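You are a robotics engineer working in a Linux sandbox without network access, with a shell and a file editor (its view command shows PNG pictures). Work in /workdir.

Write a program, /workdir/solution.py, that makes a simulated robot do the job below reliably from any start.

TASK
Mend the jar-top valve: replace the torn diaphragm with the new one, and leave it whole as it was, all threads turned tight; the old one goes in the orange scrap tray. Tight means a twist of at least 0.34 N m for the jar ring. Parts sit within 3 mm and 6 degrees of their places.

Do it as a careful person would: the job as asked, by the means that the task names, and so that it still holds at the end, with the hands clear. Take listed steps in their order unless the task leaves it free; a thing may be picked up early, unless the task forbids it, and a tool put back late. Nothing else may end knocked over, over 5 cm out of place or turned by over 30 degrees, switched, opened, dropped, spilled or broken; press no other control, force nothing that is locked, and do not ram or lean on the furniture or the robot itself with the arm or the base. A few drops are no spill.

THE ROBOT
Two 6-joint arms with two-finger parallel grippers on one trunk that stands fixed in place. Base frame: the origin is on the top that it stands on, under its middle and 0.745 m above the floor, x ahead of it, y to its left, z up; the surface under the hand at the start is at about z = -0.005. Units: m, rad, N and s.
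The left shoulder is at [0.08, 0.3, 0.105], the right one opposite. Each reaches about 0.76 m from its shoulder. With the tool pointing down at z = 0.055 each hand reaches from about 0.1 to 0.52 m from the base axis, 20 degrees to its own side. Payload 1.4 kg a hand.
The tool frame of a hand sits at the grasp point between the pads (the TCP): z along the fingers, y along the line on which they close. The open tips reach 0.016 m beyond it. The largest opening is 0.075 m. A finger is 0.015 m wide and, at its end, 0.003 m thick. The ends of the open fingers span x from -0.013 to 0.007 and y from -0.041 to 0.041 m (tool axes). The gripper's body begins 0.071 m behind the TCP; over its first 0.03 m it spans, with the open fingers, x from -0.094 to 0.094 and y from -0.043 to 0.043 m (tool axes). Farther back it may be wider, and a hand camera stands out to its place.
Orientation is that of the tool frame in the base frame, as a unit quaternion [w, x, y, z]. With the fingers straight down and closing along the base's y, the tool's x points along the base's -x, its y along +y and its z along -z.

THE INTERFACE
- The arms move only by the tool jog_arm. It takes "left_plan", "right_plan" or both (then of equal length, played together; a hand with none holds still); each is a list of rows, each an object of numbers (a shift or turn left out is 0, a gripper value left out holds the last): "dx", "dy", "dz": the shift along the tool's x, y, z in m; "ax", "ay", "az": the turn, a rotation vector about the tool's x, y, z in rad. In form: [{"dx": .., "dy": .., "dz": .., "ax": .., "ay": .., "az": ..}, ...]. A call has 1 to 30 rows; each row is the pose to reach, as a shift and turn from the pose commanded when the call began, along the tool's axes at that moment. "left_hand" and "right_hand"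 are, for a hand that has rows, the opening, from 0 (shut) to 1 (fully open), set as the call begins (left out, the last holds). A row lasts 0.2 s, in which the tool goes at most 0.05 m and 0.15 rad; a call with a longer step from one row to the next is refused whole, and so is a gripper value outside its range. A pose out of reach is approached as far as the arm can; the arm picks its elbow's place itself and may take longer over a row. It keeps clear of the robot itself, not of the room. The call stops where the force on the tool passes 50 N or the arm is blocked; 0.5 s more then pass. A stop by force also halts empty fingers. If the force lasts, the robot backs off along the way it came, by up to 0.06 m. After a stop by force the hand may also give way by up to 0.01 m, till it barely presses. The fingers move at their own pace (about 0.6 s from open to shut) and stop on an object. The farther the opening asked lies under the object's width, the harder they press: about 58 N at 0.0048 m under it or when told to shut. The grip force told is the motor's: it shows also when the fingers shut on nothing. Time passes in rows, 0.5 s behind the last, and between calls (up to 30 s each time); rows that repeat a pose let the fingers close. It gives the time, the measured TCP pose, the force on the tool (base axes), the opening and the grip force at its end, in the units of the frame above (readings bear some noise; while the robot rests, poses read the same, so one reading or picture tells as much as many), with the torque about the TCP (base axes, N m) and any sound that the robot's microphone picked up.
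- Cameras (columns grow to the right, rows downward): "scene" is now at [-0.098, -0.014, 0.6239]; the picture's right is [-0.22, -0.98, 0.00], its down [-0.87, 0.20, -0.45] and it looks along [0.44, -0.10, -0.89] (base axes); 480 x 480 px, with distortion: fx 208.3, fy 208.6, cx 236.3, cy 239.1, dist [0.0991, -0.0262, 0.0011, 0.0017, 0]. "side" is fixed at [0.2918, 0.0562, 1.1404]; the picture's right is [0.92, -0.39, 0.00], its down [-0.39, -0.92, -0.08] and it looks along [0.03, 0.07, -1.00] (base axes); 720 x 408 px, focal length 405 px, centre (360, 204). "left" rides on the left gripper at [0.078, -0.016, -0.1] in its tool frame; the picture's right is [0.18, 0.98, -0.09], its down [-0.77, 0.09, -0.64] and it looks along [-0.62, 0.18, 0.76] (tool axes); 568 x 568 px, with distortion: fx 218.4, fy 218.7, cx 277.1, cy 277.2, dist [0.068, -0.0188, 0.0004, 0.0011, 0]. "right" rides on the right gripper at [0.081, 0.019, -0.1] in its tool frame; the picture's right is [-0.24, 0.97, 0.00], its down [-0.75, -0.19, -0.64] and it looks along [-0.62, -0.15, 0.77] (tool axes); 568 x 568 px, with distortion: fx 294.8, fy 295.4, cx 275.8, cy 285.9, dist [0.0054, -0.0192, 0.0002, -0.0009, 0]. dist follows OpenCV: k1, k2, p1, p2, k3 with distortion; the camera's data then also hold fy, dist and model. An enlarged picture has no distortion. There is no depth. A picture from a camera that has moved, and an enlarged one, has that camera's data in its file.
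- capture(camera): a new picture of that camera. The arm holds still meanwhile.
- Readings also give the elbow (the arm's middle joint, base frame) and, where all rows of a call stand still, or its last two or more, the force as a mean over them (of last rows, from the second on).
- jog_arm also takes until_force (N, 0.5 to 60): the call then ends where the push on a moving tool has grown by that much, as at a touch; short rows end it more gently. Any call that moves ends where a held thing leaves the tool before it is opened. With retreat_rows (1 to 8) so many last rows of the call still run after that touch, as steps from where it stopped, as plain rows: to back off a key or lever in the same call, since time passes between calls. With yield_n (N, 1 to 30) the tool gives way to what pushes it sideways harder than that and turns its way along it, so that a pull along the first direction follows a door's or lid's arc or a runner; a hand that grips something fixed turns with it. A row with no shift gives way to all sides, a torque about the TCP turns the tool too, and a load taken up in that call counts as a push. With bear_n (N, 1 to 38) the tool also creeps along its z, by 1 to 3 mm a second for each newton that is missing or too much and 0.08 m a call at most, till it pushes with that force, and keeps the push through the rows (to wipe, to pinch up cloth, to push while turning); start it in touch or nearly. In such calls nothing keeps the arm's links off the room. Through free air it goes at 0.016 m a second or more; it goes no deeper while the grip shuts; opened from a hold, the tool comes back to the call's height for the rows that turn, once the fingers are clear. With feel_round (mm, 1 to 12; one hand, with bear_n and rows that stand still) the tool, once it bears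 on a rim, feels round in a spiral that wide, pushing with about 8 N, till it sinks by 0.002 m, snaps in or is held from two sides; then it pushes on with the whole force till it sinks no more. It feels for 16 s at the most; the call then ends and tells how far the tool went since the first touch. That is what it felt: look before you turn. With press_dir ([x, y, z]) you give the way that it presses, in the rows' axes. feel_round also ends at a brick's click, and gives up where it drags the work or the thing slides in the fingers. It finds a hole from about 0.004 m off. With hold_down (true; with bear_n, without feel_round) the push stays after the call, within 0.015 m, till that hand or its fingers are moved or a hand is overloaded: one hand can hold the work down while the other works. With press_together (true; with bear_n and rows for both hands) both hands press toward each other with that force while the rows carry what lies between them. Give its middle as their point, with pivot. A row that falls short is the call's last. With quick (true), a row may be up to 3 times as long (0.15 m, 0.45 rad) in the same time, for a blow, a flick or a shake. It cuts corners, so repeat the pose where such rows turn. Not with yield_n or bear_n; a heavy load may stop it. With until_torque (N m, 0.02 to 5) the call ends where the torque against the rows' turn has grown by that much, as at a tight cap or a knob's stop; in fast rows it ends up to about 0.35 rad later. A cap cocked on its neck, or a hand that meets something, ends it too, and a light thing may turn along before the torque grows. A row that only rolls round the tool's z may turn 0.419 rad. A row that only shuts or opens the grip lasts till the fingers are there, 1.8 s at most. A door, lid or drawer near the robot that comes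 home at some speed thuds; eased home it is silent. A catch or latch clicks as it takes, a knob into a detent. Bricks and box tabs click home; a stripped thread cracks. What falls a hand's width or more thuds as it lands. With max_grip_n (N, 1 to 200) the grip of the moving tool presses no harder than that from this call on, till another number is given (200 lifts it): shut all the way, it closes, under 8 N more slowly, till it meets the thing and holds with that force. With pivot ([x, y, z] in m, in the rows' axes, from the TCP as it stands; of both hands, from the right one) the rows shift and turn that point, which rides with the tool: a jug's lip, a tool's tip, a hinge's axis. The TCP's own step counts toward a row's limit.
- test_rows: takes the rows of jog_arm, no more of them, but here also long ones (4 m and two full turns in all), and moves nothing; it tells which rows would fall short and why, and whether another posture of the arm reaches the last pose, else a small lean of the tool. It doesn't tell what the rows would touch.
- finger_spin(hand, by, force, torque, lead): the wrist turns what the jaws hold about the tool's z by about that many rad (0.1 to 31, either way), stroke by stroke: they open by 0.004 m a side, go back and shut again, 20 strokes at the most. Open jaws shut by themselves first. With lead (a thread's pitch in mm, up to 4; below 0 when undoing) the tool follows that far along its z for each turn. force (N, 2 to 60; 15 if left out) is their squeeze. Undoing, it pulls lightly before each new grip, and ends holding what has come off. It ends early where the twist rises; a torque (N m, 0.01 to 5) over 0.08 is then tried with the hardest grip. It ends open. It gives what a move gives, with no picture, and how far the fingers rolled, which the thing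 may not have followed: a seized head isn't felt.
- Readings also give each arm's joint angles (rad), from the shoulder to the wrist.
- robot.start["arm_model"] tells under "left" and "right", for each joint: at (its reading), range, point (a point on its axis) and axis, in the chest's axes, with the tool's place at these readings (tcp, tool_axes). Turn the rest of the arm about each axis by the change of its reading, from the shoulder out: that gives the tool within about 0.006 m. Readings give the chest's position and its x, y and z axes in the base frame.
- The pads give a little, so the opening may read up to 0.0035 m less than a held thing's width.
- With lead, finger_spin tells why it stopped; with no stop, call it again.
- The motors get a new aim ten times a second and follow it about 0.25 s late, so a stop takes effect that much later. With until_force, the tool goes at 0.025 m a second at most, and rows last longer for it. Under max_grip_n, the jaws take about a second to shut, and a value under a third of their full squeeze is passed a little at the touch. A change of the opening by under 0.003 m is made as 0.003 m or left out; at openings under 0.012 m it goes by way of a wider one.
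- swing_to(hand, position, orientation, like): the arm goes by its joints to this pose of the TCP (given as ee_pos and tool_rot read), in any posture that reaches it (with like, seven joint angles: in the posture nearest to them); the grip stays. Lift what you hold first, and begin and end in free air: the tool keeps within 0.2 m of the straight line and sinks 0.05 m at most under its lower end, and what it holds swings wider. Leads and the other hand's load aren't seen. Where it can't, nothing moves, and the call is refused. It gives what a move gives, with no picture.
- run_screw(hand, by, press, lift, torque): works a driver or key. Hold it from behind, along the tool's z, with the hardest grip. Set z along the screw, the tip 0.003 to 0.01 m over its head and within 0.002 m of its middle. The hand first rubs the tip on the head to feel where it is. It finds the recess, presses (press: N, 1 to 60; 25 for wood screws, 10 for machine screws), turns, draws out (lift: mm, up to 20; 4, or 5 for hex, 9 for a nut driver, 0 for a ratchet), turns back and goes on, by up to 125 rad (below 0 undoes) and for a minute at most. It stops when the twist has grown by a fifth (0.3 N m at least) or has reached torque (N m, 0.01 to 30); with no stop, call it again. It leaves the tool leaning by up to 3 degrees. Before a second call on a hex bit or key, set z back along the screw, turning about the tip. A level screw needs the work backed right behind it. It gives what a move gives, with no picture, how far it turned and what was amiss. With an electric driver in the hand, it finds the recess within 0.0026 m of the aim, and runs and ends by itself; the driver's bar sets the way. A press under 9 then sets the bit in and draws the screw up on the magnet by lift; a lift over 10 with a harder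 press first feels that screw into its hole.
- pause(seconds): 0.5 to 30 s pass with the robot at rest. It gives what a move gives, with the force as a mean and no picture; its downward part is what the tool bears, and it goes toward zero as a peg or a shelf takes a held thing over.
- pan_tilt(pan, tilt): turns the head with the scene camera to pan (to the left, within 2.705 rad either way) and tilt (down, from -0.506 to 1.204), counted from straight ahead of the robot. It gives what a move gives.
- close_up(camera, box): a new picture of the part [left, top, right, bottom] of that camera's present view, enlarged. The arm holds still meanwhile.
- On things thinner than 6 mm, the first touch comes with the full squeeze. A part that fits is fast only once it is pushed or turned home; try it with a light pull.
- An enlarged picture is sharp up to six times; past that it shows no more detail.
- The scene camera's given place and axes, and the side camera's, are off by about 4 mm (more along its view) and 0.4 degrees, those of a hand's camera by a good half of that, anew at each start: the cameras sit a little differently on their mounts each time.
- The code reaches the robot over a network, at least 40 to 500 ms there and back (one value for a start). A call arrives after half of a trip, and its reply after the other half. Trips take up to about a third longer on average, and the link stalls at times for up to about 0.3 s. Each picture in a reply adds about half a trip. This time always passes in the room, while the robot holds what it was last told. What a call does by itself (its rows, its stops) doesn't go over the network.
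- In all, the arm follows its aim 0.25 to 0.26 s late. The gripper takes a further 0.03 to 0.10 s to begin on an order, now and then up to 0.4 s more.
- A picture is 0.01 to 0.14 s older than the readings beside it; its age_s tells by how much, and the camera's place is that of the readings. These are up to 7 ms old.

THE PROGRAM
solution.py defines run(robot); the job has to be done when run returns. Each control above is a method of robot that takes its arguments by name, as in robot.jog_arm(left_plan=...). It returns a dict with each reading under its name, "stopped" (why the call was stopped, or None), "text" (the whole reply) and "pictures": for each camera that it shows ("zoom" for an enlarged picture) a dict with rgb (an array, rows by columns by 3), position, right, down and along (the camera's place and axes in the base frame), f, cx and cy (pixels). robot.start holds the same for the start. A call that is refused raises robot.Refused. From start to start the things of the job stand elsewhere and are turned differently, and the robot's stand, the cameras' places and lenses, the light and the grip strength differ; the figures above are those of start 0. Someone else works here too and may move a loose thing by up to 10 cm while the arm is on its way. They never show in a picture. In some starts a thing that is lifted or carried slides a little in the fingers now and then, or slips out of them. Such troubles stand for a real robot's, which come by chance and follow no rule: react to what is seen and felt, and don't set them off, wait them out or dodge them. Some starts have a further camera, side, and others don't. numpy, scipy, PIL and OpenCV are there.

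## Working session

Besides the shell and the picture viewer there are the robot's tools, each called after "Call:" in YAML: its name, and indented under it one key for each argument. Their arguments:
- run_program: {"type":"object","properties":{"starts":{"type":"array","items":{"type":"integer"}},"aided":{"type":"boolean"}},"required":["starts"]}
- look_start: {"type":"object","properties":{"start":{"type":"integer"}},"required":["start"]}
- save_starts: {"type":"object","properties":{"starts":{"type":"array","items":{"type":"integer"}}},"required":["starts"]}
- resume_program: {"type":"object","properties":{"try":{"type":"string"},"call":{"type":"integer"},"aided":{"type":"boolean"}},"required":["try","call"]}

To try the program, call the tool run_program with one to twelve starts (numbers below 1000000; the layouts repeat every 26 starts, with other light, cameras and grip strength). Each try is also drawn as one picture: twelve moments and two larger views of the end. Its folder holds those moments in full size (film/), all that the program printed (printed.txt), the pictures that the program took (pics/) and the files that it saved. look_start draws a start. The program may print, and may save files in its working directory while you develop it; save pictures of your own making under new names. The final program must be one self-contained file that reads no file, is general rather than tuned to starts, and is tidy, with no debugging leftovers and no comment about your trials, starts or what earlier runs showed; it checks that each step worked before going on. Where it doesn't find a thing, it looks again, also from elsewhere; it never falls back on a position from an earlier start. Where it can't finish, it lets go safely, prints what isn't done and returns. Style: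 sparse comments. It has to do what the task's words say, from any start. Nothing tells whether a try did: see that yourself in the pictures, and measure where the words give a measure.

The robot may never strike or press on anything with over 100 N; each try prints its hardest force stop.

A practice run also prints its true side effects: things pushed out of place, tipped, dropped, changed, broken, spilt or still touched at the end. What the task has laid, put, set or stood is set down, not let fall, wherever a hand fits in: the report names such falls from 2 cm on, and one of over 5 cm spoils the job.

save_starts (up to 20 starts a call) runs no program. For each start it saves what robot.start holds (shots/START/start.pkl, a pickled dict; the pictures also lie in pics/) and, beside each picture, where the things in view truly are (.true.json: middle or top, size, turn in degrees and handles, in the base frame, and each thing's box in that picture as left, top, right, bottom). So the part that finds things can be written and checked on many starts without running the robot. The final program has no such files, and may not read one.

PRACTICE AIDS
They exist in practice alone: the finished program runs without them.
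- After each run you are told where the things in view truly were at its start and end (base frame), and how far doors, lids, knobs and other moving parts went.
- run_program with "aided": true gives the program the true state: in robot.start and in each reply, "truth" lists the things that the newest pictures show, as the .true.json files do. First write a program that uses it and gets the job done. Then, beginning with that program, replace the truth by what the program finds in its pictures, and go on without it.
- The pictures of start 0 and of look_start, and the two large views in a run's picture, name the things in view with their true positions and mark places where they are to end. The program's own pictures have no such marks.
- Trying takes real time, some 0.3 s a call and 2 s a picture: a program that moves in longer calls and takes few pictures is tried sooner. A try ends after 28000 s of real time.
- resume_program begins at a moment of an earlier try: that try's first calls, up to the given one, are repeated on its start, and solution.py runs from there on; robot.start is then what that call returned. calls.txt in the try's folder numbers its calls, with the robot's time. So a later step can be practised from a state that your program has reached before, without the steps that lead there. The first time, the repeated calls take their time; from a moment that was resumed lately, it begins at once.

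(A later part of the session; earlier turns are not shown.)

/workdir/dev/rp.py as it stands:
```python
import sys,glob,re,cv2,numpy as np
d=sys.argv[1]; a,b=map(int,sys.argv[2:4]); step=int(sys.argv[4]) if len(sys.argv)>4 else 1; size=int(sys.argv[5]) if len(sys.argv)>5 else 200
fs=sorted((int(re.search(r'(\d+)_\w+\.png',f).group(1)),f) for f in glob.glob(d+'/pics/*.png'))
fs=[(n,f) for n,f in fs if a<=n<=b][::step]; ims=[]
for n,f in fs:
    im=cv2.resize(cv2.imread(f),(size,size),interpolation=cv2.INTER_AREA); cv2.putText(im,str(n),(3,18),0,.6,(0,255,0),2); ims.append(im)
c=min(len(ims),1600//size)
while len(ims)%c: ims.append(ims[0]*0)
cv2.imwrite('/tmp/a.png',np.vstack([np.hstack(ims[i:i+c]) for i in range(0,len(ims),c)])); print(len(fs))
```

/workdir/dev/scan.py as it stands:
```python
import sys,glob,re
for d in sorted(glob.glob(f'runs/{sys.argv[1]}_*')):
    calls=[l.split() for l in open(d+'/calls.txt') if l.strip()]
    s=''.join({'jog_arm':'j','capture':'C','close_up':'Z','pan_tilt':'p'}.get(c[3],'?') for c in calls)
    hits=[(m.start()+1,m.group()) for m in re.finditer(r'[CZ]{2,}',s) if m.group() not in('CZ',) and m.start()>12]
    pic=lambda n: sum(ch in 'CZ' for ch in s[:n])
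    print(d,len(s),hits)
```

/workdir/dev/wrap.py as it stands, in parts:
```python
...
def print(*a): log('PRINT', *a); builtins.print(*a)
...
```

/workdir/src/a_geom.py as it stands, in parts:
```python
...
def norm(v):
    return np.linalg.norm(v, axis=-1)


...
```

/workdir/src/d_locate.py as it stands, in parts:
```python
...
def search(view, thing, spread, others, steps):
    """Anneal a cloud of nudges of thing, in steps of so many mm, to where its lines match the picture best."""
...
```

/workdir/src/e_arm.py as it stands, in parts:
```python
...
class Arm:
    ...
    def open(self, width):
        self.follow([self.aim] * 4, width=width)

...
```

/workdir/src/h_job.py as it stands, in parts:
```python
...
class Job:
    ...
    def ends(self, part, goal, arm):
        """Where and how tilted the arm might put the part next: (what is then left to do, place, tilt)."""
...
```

Call:
run_program:
  starts: [8012,8013,8014,8015,8016,8017,8018,8019,8020,8021,8022,8023]

```text
start 8012: the program ran to its end; ended at 691 s after 445 calls; force stops 0; side effects: none; picture: runs/045_start8012/film.png
truly, at the start (base frame, m): new diaphragm middle [0.328, -0.27, 0.006], turned 157.0 degrees; valve bonnet middle [0.316, 0.158, 0.081], turned -91.0 degrees; jar ring middle [0.316, 0.158, 0.058], turned -91.0 degrees; orange scrap tray top [0.209, -0.01, -0.002], turned 159.0 degrees; leaflet middle [0.577, 0.285, 0.133], turned -111.0 degrees; scrap tray middle [0.209, -0.01, 0.009], turned 159.0 degrees
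truly, at the end (base frame, m): new diaphragm middle [0.316, 0.158, 0.056], turned -143.0 degrees; valve bonnet middle [0.316, 0.158, 0.081], turned -91.0 degrees; jar ring middle [0.316, 0.158, 0.058], turned -39.0 degrees; torn diaphragm middle [0.21, -0.014, 0.01], turned -126.0 degrees; orange scrap tray top [0.209, -0.01, -0.002], turned 159.0 degrees; leaflet middle [0.577, 0.285, 0.133], turned -111.0 degrees; scrap tray middle [0.209, -0.01, 0.009], turned 159.0 degrees

start 8013: the program ran to its end; ended at 720 s after 478 calls; force stops 0; side effects: none; picture: runs/045_start8013/film.png
truly, at the start (base frame, m): new diaphragm middle [0.021, -0.113, 0.004], turned -123.0 degrees; valve bonnet middle [0.318, 0.089, 0.077], turned -123.0 degrees; jar ring middle [0.318, 0.089, 0.054], turned -123.0 degrees; orange scrap tray top [0.162, -0.192, -0.004], turned -134.0 degrees; scrap tray middle [0.162, -0.192, 0.006], turned -134.0 degrees; leaflet middle [0.541, 0.036, 0.132], turned -123.0 degrees
truly, at the end (base frame, m): new diaphragm middle [0.318, 0.089, 0.053], turned -138.0 degrees; valve bonnet middle [0.317, 0.089, 0.077], turned -122.0 degrees; jar ring middle [0.318, 0.089, 0.054], turned 86.0 degrees; torn diaphragm middle [0.164, -0.192, 0.008], turned 147.0 degrees; orange scrap tray top [0.162, -0.192, -0.004], turned -134.0 degrees; scrap tray middle [0.162, -0.192, 0.006], turned -134.0 degrees

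start 8014: the program ran to its end; ended at 746 s after 382 calls; force stops 0; side effects: none; picture: runs/045_start8014/film.png
truly, at the start (base frame, m): new diaphragm middle [0.179, 0.189, 0.012], turned -99.0 degrees; valve bonnet middle [0.293, 0.078, 0.087], turned -79.0 degrees; jar ring middle [0.293, 0.078, 0.065], turned 96.0 degrees; orange scrap tray top [0.366, -0.232, 0.003], turned -82.0 degrees; scrap tray middle [0.366, -0.232, 0.014], turned -82.0 degrees; leaflet middle [0.596, 0.242, 0.143], turned -80.0 degrees
truly, at the end (base frame, m): new diaphragm middle [0.292, 0.079, 0.062], turned -129.0 degrees; valve bonnet middle [0.293, 0.078, 0.087], turned -78.0 degrees; jar ring middle [0.293, 0.078, 0.063], turned -40.0 degrees; torn diaphragm middle [0.367, -0.238, 0.016], turned -125.0 degrees; orange scrap tray top [0.367, -0.236, 0.003], turned -82.0 degrees; scrap tray middle [0.367, -0.236, 0.014], turned -82.0 degrees; leaflet middle [0.596, 0.242, 0.143], turned -80.0 degrees

start 8015: the program ran to its end; ended at 791 s after 458 calls; force stops 0; side effects: none; picture: runs/045_start8015/film.png
truly, at the start (base frame, m): new diaphragm middle [0.274, 0.126, 0.008], turned 90.0 degrees; valve bonnet middle [0.302, 0.064, 0.075], turned -120.0 degrees; jar ring middle [0.302, 0.064, 0.054], turned -120.0 degrees; orange scrap tray top [0.225, -0.176, 0.0], turned 156.0 degrees; scrap tray middle [0.225, -0.176, 0.011], turned 156.0 degrees; leaflet middle [0.53, 0.003, 0.137], turned -123.0 degrees
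truly, at the end (base frame, m): new diaphragm middle [0.302, 0.064, 0.052], turned 107.0 degrees; valve bonnet middle [0.301, 0.063, 0.075], turned -120.0 degrees; jar ring middle [0.302, 0.064, 0.054], turned -151.0 degrees; torn diaphragm middle [0.225, -0.176, 0.012], turned -106.0 degrees; orange scrap tray top [0.225, -0.176, 0.0], turned 156.0 degrees; scrap tray middle [0.225, -0.176, 0.011], turned 156.0 degrees

start 8016: the program ran to its end; ended at 651 s after 416 calls; force stops 0; side effects: none; picture: runs/045_start8016/film.png
truly, at the start (base frame, m): new diaphragm middle [0.443, 0.168, 0.006], turned 92.0 degrees; valve bonnet middle [0.352, 0.21, 0.075], turned -96.0 degrees; jar ring middle [0.352, 0.21, 0.054], turned 74.0 degrees; orange scrap tray top [0.326, -0.121, -0.001], turned -98.0 degrees; scrap tray middle [0.326, -0.121, 0.009], turned -98.0 degrees; leaflet middle [0.708, 0.203, 0.133], turned -94.0 degrees
truly, at the end (base frame, m): new diaphragm middle [0.351, 0.209, 0.052], turned 107.0 degrees; valve bonnet middle [0.352, 0.209, 0.075], turned -97.0 degrees; jar ring middle [0.352, 0.21, 0.053], turned -142.0 degrees; torn diaphragm middle [0.324, -0.121, 0.01], turned -127.0 degrees; orange scrap tray top [0.326, -0.121, -0.001], turned -98.0 degrees; scrap tray middle [0.326, -0.121, 0.009], turned -98.0 degrees

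start 8017: the program ran to its end; ended at 641 s after 432 calls; force stops 0; side effects: none; picture: runs/045_start8017/film.png
truly, at the start (base frame, m): new diaphragm middle [0.068, 0.132, 0.009], turned 49.0 degrees; valve bonnet middle [0.312, 0.147, 0.08], turned -92.0 degrees; jar ring middle [0.312, 0.147, 0.059], turned 95.0 degrees; orange scrap tray top [0.3, -0.144, 0.001], turned -79.0 degrees; scrap tray middle [0.3, -0.144, 0.012], turned -79.0 degrees; leaflet middle [0.616, 0.065, 0.129], turned -80.0 degrees
truly, at the end (base frame, m): new diaphragm middle [0.313, 0.148, 0.056], turned 79.0 degrees; valve bonnet middle [0.312, 0.148, 0.08], turned -91.0 degrees; jar ring middle [0.312, 0.147, 0.057], turned -57.0 degrees; torn diaphragm middle [0.302, -0.145, 0.013], turned 179.0 degrees; orange scrap tray top [0.3, -0.144, 0.001], turned -79.0 degrees; scrap tray middle [0.3, -0.144, 0.012], turned -79.0 degrees

start 8018: the program ran to its end; ended at 558 s after 424 calls; force stops 0; side effects: none; picture: runs/045_start8018/film.png
truly, at the start (base frame, m): new diaphragm middle [0.083, -0.038, 0.008], turned -94.0 degrees; valve bonnet middle [0.268, 0.263, 0.081], turned -88.0 degrees; jar ring middle [0.268, 0.263, 0.059], turned 99.0 degrees; orange scrap tray top [0.293, -0.018, 0.0], turned -78.0 degrees; leaflet middle [0.597, 0.264, 0.129], turned -91.0 degrees; scrap tray middle [0.293, -0.018, 0.01], turned -78.0 degrees
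truly, at the end (base frame, m): new diaphragm middle [0.268, 0.263, 0.056], turned -19.0 degrees; valve bonnet middle [0.268, 0.263, 0.081], turned -89.0 degrees; jar ring middle [0.268, 0.263, 0.058], turned -127.0 degrees; torn diaphragm middle [0.294, -0.019, 0.012], turned -133.0 degrees; orange scrap tray top [0.293, -0.017, 0.0], turned -78.0 degrees; scrap tray middle [0.293, -0.017, 0.01], turned -78.0 degrees; leaflet middle [0.597, 0.264, 0.129], turned -91.0 degrees

start 8019: the program ran to its end; ended at 799 s after 434 calls; force stops 0; side effects: none; picture: runs/045_start8019/film.png
truly, at the start (base frame, m): new diaphragm middle [0.418, -0.147, 0.004], turned -94.0 degrees; valve bonnet middle [0.242, 0.22, 0.072], turned -90.0 degrees; jar ring middle [0.242, 0.22, 0.051], turned -90.0 degrees; orange scrap tray top [0.257, -0.108, -0.003], turned -92.0 degrees; leaflet middle [0.498, 0.139, 0.135], turned -78.0 degrees; scrap tray middle [0.257, -0.108, 0.008], turned -92.0 degrees
truly, at the end (base frame, m): new diaphragm middle [0.243, 0.219, 0.049], turned -93.0 degrees; valve bonnet middle [0.243, 0.22, 0.072], turned -90.0 degrees; jar ring middle [0.242, 0.22, 0.051], turned -39.0 degrees; torn diaphragm middle [0.257, -0.111, 0.008], turned -120.0 degrees; orange scrap tray top [0.257, -0.109, -0.003], turned -92.0 degrees; scrap tray middle [0.257, -0.109, 0.008], turned -92.0 degrees; leaflet middle [0.498, 0.139, 0.135], turned -78.0 degrees

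start 8020: the program ran to its end; ended at 627 s after 398 calls; force stops 0; side effects: none; picture: runs/045_start8020/film.png
truly, at the start (base frame, m): new diaphragm middle [0.331, -0.036, 0.011], turned 74.0 degrees; valve bonnet middle [0.338, 0.191, 0.078], turned -103.0 degrees; jar ring middle [0.338, 0.191, 0.057], turned -103.0 degrees; orange scrap tray top [0.208, 0.106, 0.003], turned -158.0 degrees; scrap tray middle [0.208, 0.106, 0.014], turned -158.0 degrees; leaflet middle [0.624, 0.056, 0.139], turned -95.0 degrees
truly, at the end (base frame, m): new diaphragm middle [0.338, 0.191, 0.055], turned 119.0 degrees; valve bonnet middle [0.337, 0.191, 0.078], turned -103.0 degrees; jar ring middle [0.338, 0.191, 0.057], turned -161.0 degrees; torn diaphragm middle [0.207, 0.102, 0.015], turned -133.0 degrees; orange scrap tray top [0.205, 0.104, 0.003], turned -158.0 degrees; scrap tray middle [0.205, 0.104, 0.014], turned -158.0 degrees

start 8021: the program ran to its end; ended at 670 s after 415 calls; force stops 0; side effects: none; picture: runs/045_start8021/film.png
truly, at the start (base frame, m): new diaphragm middle [0.243, -0.093, 0.003], turned 30.0 degrees; valve bonnet middle [0.256, 0.09, 0.075], turned -105.0 degrees; jar ring middle [0.256, 0.09, 0.053], turned -64.0 degrees; orange scrap tray top [0.194, -0.218, -0.005], turned -100.0 degrees; scrap tray middle [0.194, -0.218, 0.005], turned -100.0 degrees; leaflet middle [0.56, 0.053, 0.123], turned -114.0 degrees
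truly, at the end (base frame, m): new diaphragm middle [0.255, 0.09, 0.051], turned 107.0 degrees; valve bonnet middle [0.255, 0.09, 0.075], turned -105.0 degrees; jar ring middle [0.256, 0.09, 0.052], turned -85.0 degrees; torn diaphragm middle [0.194, -0.22, 0.007], turned 179.0 degrees; orange scrap tray top [0.194, -0.218, -0.005], turned -100.0 degrees; scrap tray middle [0.194, -0.218, 0.005], turned -100.0 degrees

start 8022: the program ran to its end; ended at 862 s after 509 calls; force stops 0; side effects: none; picture: runs/045_start8022/film.png
truly, at the start (base frame, m): new diaphragm middle [0.283, -0.348, 0.007], turned -148.0 degrees; valve bonnet middle [0.302, 0.137, 0.08], turned -85.0 degrees; jar ring middle [0.302, 0.137, 0.057], turned -85.0 degrees; orange scrap tray top [0.346, -0.161, -0.002], turned -81.0 degrees; scrap tray middle [0.346, -0.161, 0.008], turned -81.0 degrees; leaflet middle [0.495, 0.27, 0.12], turned -76.0 degrees
truly, at the end (base frame, m): new diaphragm middle [0.302, 0.137, 0.056], turned -74.0 degrees; valve bonnet middle [0.302, 0.137, 0.08], turned -84.0 degrees; jar ring middle [0.302, 0.137, 0.057], turned -81.0 degrees; torn diaphragm middle [0.342, -0.164, 0.01], turned -128.0 degrees; orange scrap tray top [0.346, -0.161, -0.002], turned -81.0 degrees; scrap tray middle [0.346, -0.161, 0.008], turned -81.0 degrees; leaflet middle [0.495, 0.27, 0.12], turned -76.0 degrees

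start 8023: the program ran to its end; ended at 769 s after 445 calls; force stops 0; side effects: none; picture: runs/045_start8023/film.png
truly, at the start (base frame, m): new diaphragm middle [0.122, 0.024, 0.003], turned -70.0 degrees; valve bonnet middle [0.225, 0.186, 0.073], turned -80.0 degrees; jar ring middle [0.225, 0.186, 0.053], turned 150.0 degrees; orange scrap tray top [0.294, -0.131, -0.004], turned -85.0 degrees; leaflet middle [0.499, 0.285, 0.135], turned -68.0 degrees; scrap tray middle [0.294, -0.131, 0.007], turned -85.0 degrees
truly, at the end (base frame, m): new diaphragm middle [0.225, 0.186, 0.05], turned -39.0 degrees; valve bonnet middle [0.226, 0.186, 0.073], turned -80.0 degrees; jar ring middle [0.225, 0.186, 0.051], turned -131.0 degrees; torn diaphragm middle [0.293, -0.133, 0.007], turned 146.0 degrees; orange scrap tray top [0.294, -0.131, -0.004], turned -85.0 degrees; leaflet middle [0.499, 0.285, 0.135], turned -68.0 degrees; scrap tray middle [0.294, -0.131, 0.007], turned -85.0 degrees
```

```bash
cd /workdir && for d in runs/045_*; do echo "$d printed: $(cat $d/printed.txt | tr '\n' ' ') scenes: $(ls $d/pics | grep scene.png | tr '\n' ' ')"; done; python3 dev/scan.py 045
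python3 - <<'EOF'
import glob,re,cv2,numpy as np
ims=[]
for d in sorted(glob.glob('runs/044_*')+glob.glob('runs/045_*')):
    f=sorted((int(re.search(r'(\d+)_zoom',f).group(1)),f) for f in glob.glob(d+'/pics/*_zoom.png'))[-1][1]
    im=cv2.resize(cv2.imread(f),(250,250),interpolation=cv2.INTER_AREA); cv2.putText(im,d[-4:],(3,18),0,.6,(0,255,0),2); ims.append(im)
cv2.imwrite('/tmp/ends.png',np.vstack([np.hstack(ims[i:i+6]) for i in range(0,24,6)]))
EOF
```

```text
runs/045_start8012 printed:  scenes: 000_scene.png 002_scene.png 007_scene.png 009_scene.png 010_scene.png 
runs/045_start8013 printed:  scenes: 000_scene.png 002_scene.png 007_scene.png 009_scene.png 010_scene.png 
runs/045_start8014 printed:  scenes: 000_scene.png 002_scene.png 007_scene.png 009_scene.png 010_scene.png 
runs/045_start8015 printed:  scenes: 000_scene.png 002_scene.png 007_scene.png 009_scene.png 010_scene.png 
runs/045_start8016 printed:  scenes: 000_scene.png 002_scene.png 007_scene.png 009_scene.png 010_scene.png 
runs/045_start8017 printed:  scenes: 000_scene.png 002_scene.png 007_scene.png 009_scene.png 010_scene.png 
runs/045_start8018 printed:  scenes: 000_scene.png 002_scene.png 007_scene.png 009_scene.png 010_scene.png 
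runs/045_start8019 printed:  scenes: 000_scene.png 002_scene.png 007_scene.png 009_scene.png 010_scene.png 
runs/045_start8020 printed:  scenes: 000_scene.png 002_scene.png 007_scene.png 009_scene.png 010_scene.png 
runs/045_start8021 printed:  scenes: 000_scene.png 002_scene.png 007_scene.png 009_scene.png 010_scene.png 
runs/045_start8022 printed:  scenes: 000_scene.png 002_scene.png 007_scene.png 009_scene.png 010_scene.png 
runs/045_start8023 printed:  scenes: 000_scene.png 002_scene.png 007_scene.png 009_scene.png 010_scene.png 
runs/045_start8012 445 []
runs/045_start8013 478 []
runs/045_start8014 382 []
runs/045_start8015 458 []
runs/045_start8016 416 []
runs/045_start8017 432 []
runs/045_start8018 424 []
runs/045_start8019 434 []
runs/045_start8020 398 []
runs/045_start8021 415 []
runs/045_start8022 509 []
runs/045_start8023 445 []
```

View /tmp/ends.png

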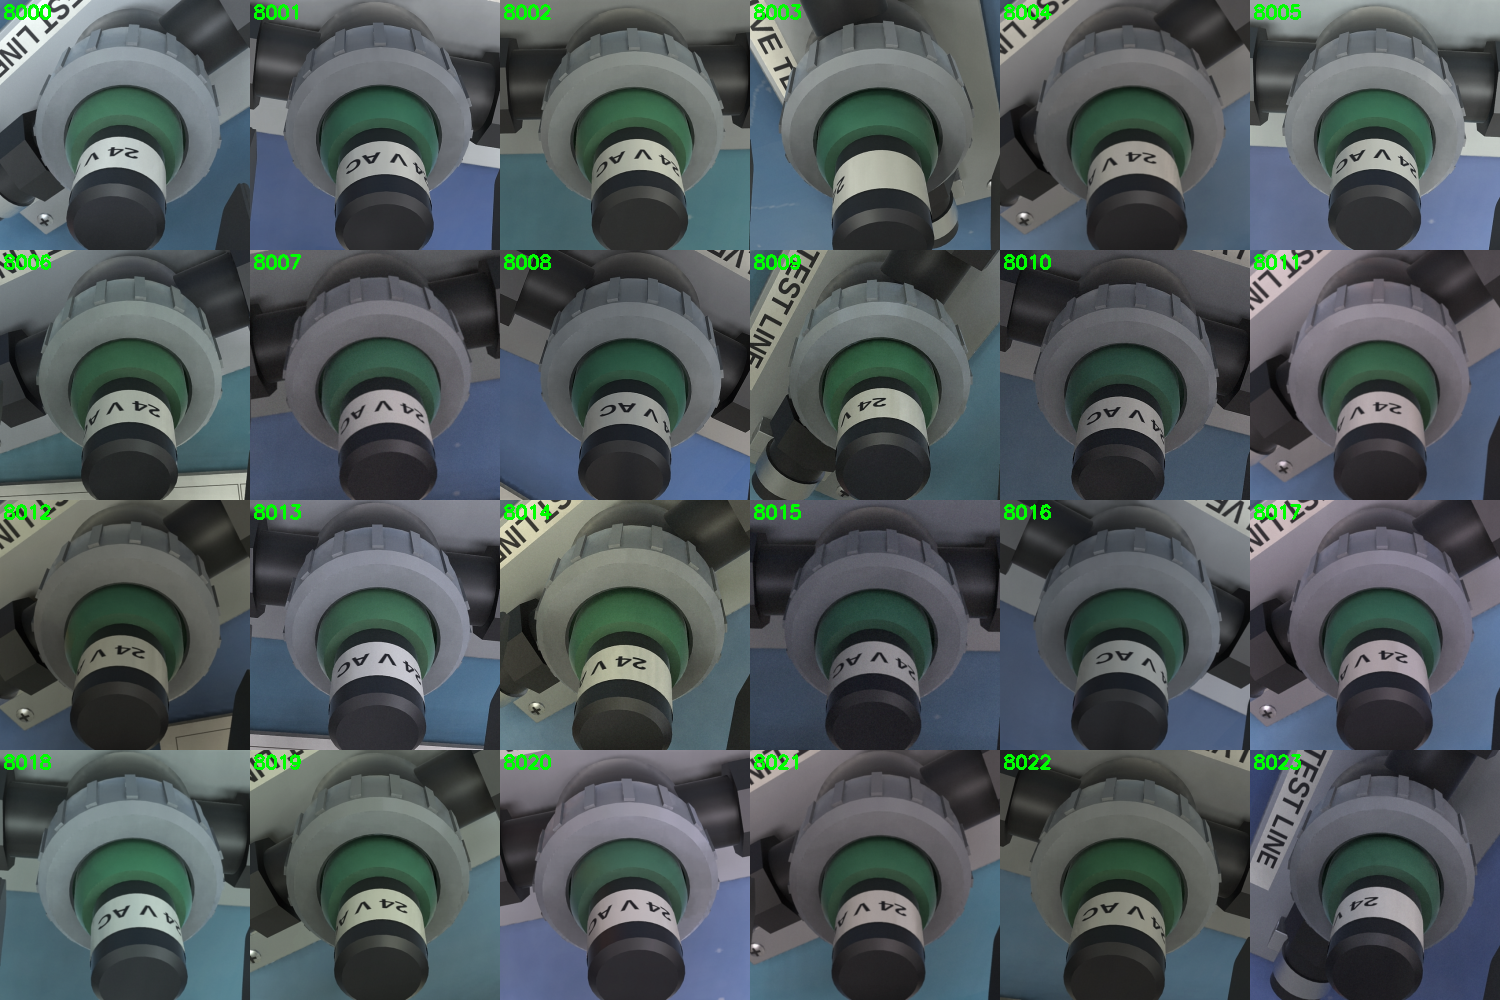

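```bash
cd /workdir && python3 - <<'EOF'
import glob,re,cv2,numpy as np
ims=[]
for d in sorted(glob.glob('runs/044_*')+glob.glob('runs/045_*')):
    fs=sorted((int(re.search(r'(\d+)_zoom',f).group(1)),f) for f in glob.glob(d+'/pics/*_zoom.png'))
    for n,f in fs[::-1]:
        im=cv2.resize(cv2.imread(f),(250,250),interpolation=cv2.INTER_AREA)
        L=np.log(im.astype(float)+12); red=((L[...,2]-L[...,1]>0.45)&(L[...,2]-2*L[...,1]+L[...,0]>0.25)).mean()
        if red>0.13: break
    cv2.putText(im,f'{d[-4:]} #{n}',(3,18),0,.6,(0,255,0),2); ims.append(im)
cv2.imwrite('/tmp/springs.png',np.vstack([np.hstack(ims[i:i+6]) for i in range(0,24,6)]))
EOF
python3 dev/rp.py runs/045_start8022 0 900 1 133
```

```text
140
```

View /tmp/springs.png

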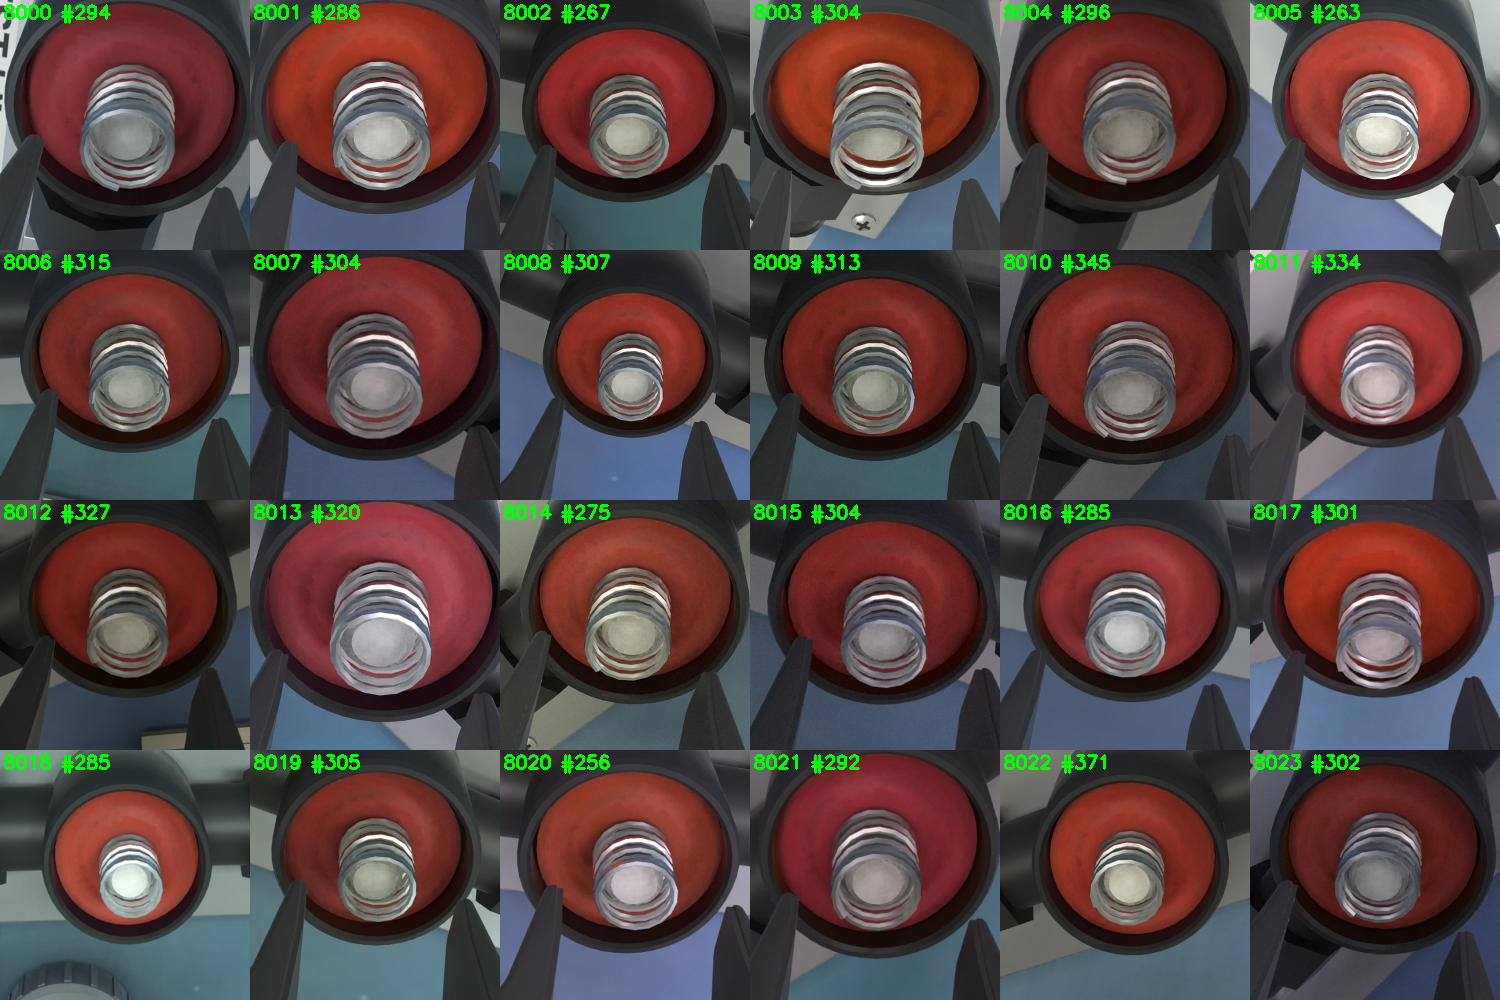

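View /tmp/a.png

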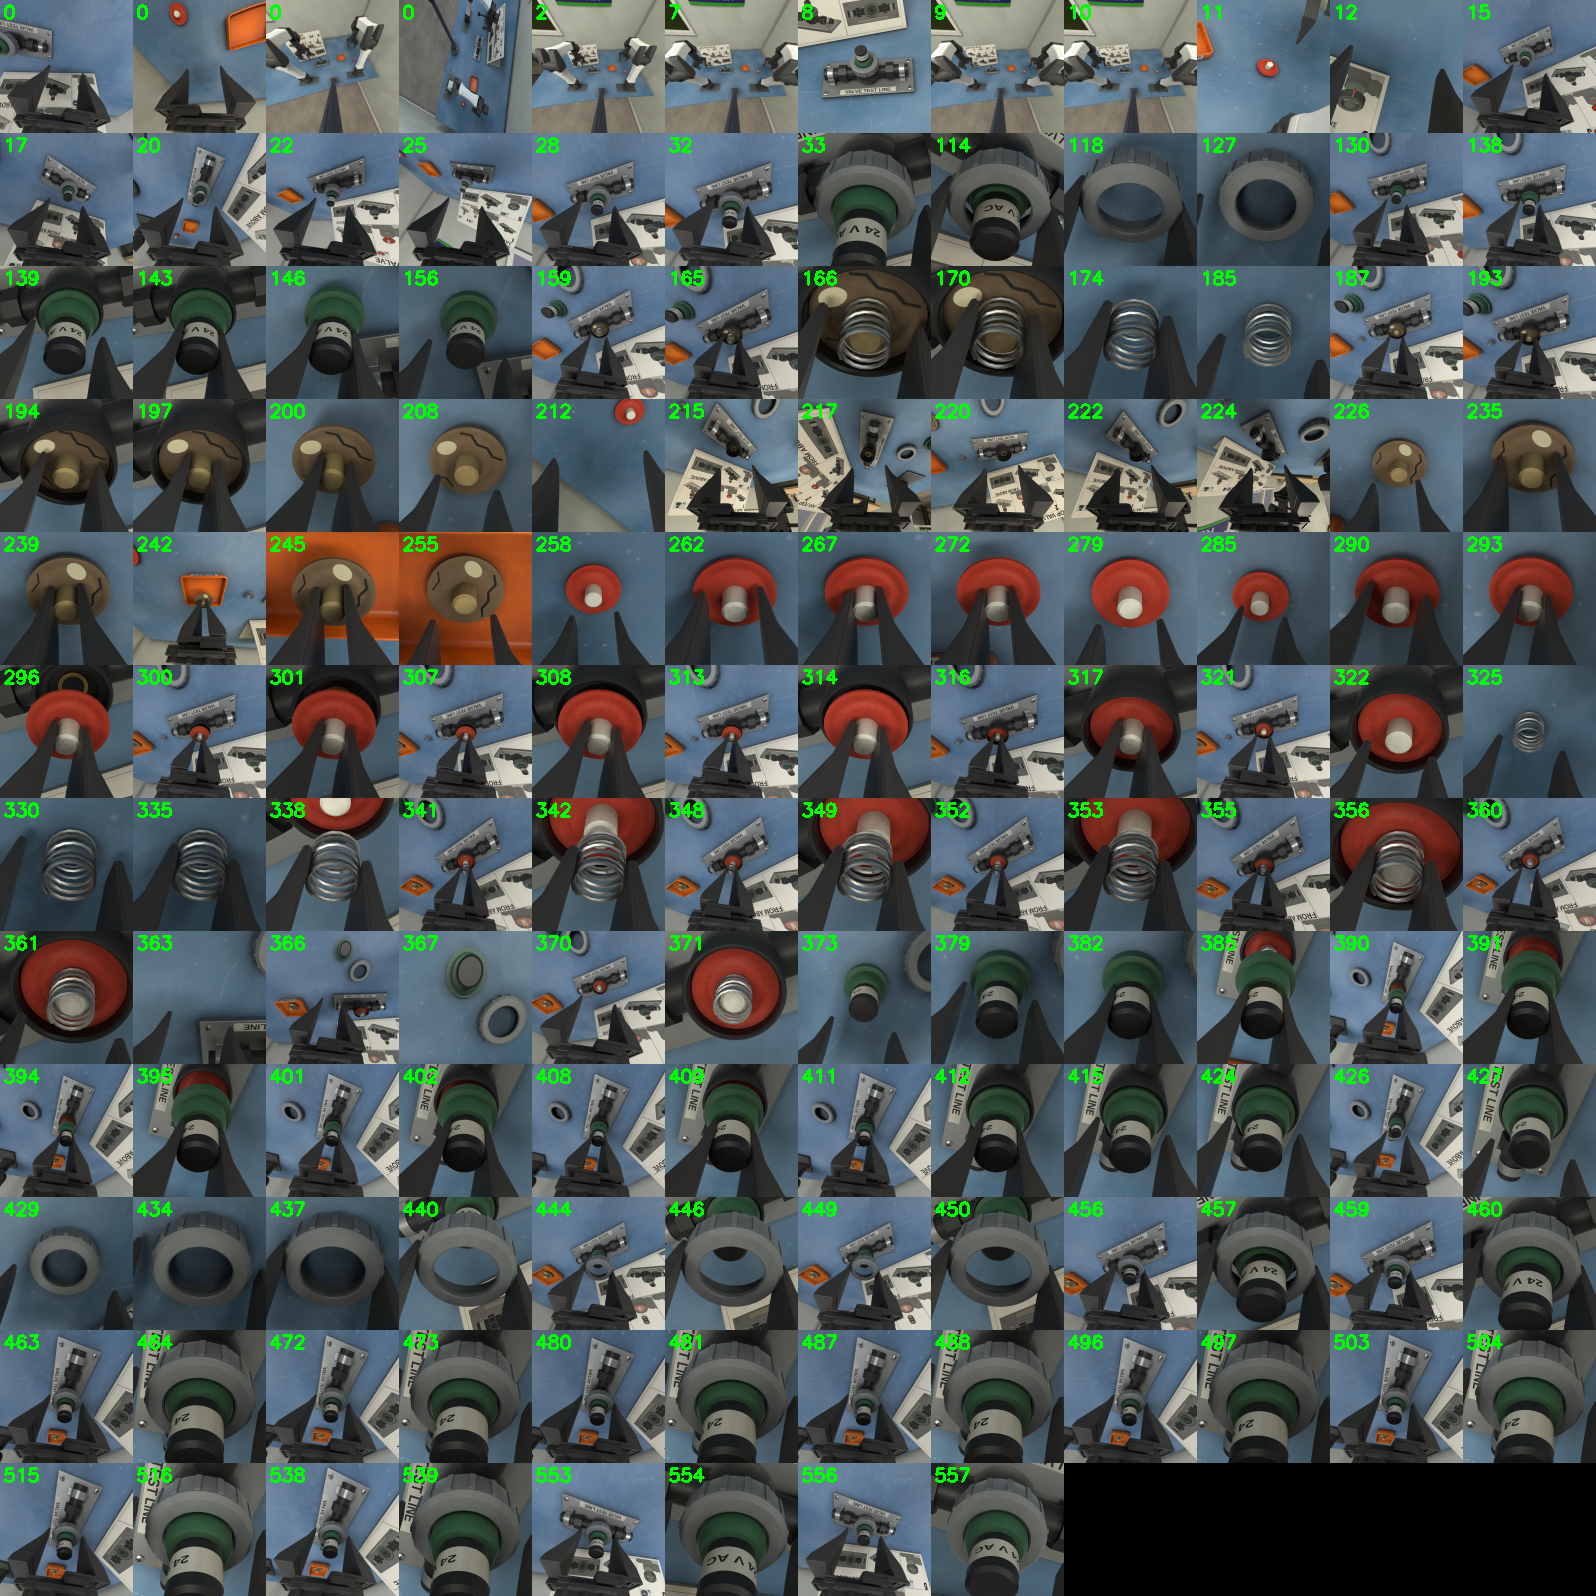

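```bash
cd /workdir && cat runs/045_start8022/pics/367_zoom.json | head -c 700; echo; cat > dev/scan.py <<'EOF'
import sys,glob,re,json,numpy as np
for d in sorted(sum((glob.glob(f'runs/{a}_*') for a in sys.argv[1:]),[])):
    fs=sorted((int(m.group(1)),m.group(2),f) for f in glob.glob(d+'/pics/*.json') if (m:=re.search(r'/(\d+)_(\w+)\.json',f)))
    rays=[]
    for (n0,k0,_),(n,k,f) in zip(fs,fs[1:]):
        if k=='zoom' and k0 in('left','right') and n==n0+1:
            j=json.load(open(f)); j=j.get('camera',j) if isinstance(j.get('camera'),dict) else j
            import cv2
            h,w=cv2.imread(f[:-4]+'png').shape[:2]
            r=np.array(j['along'])+np.array(j['right'])*(w/2-j['cx'])/j['f']+np.array(j['down'])*(h/2-j['cy'])/j['f']
            rays.append((n,np.array(j['position']),r/np.linalg.norm(r)))
    P=np.array([p+r*((0.075-p[2])/r[2]) for n,p,r in rays]); c=np.median(P,0)
    print(d,len(rays),[(rays[i][0],round(float(e),3)) for i,e in enumerate(np.linalg.norm(P-c,axis=1)) if e>0.055])
EOF
python3 dev/scan.py 044 045
```

```text
{"position": [0.1292, 0.0306, 0.2258], "right": [-0.0432, 0.9935, -0.1052], "down": [0.8025, 0.0973, 0.5887], "along": [0.5951, -0.0589, -0.8015], "f": 602.1, "cx": 191.5, "cy": 675.9, "age_s": 0.125}
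runs/044_start8000 37 []
runs/044_start8001 29 []
runs/044_start8002 34 []
runs/044_start8003 35 []
runs/044_start8004 32 []
runs/044_start8005 38 []
runs/044_start8006 33 []
runs/044_start8007 34 []
runs/044_start8008 37 []
runs/044_start8009 35 []
runs/044_start8010 37 []
runs/044_start8011 37 []
runs/045_start8012 32 []
runs/045_start8013 39 [(383, 0.174)]
runs/045_start8014 29 []
runs/045_start8015 36 []
runs/045_start8016 31 []
runs/045_start8017 35 [(267, 0.119)]
runs/045_start8018 36 [(282, 0.115)]
runs/045_start8019 31 []
runs/045_start8020 31 []
runs/045_start8021 30 []
runs/045_start8022 35 [(367, 0.184)]
runs/045_start8023 36 []
```

```bash
cd /workdir && python3 - <<'EOF'
import glob,re,cv2,numpy as np
rows=[]
for s,n0 in ((8013,383),(8017,267),(8018,282)):
    d=f'runs/045_start{s}'
    fs=sorted((int(re.search(r'/(\d+)_[a-z]+\.png',f).group(1)),f) for f in glob.glob(d+'/pics/*.png'))
    i=[n for n,_ in fs].index(n0); ims=[]
    for n,f in fs[i-5:i+7]:
        im=cv2.resize(cv2.imread(f),(260,260),interpolation=cv2.INTER_AREA); cv2.putText(im,f'{s} #{n}',(3,18),0,.6,(0,255,0),2); ims.append(im)
    rows+= [np.hstack(ims[:6]),np.hstack(ims[6:])]
cv2.imwrite('/tmp/a.png',np.vstack(rows))
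EOF
```

```text
(no output)
```

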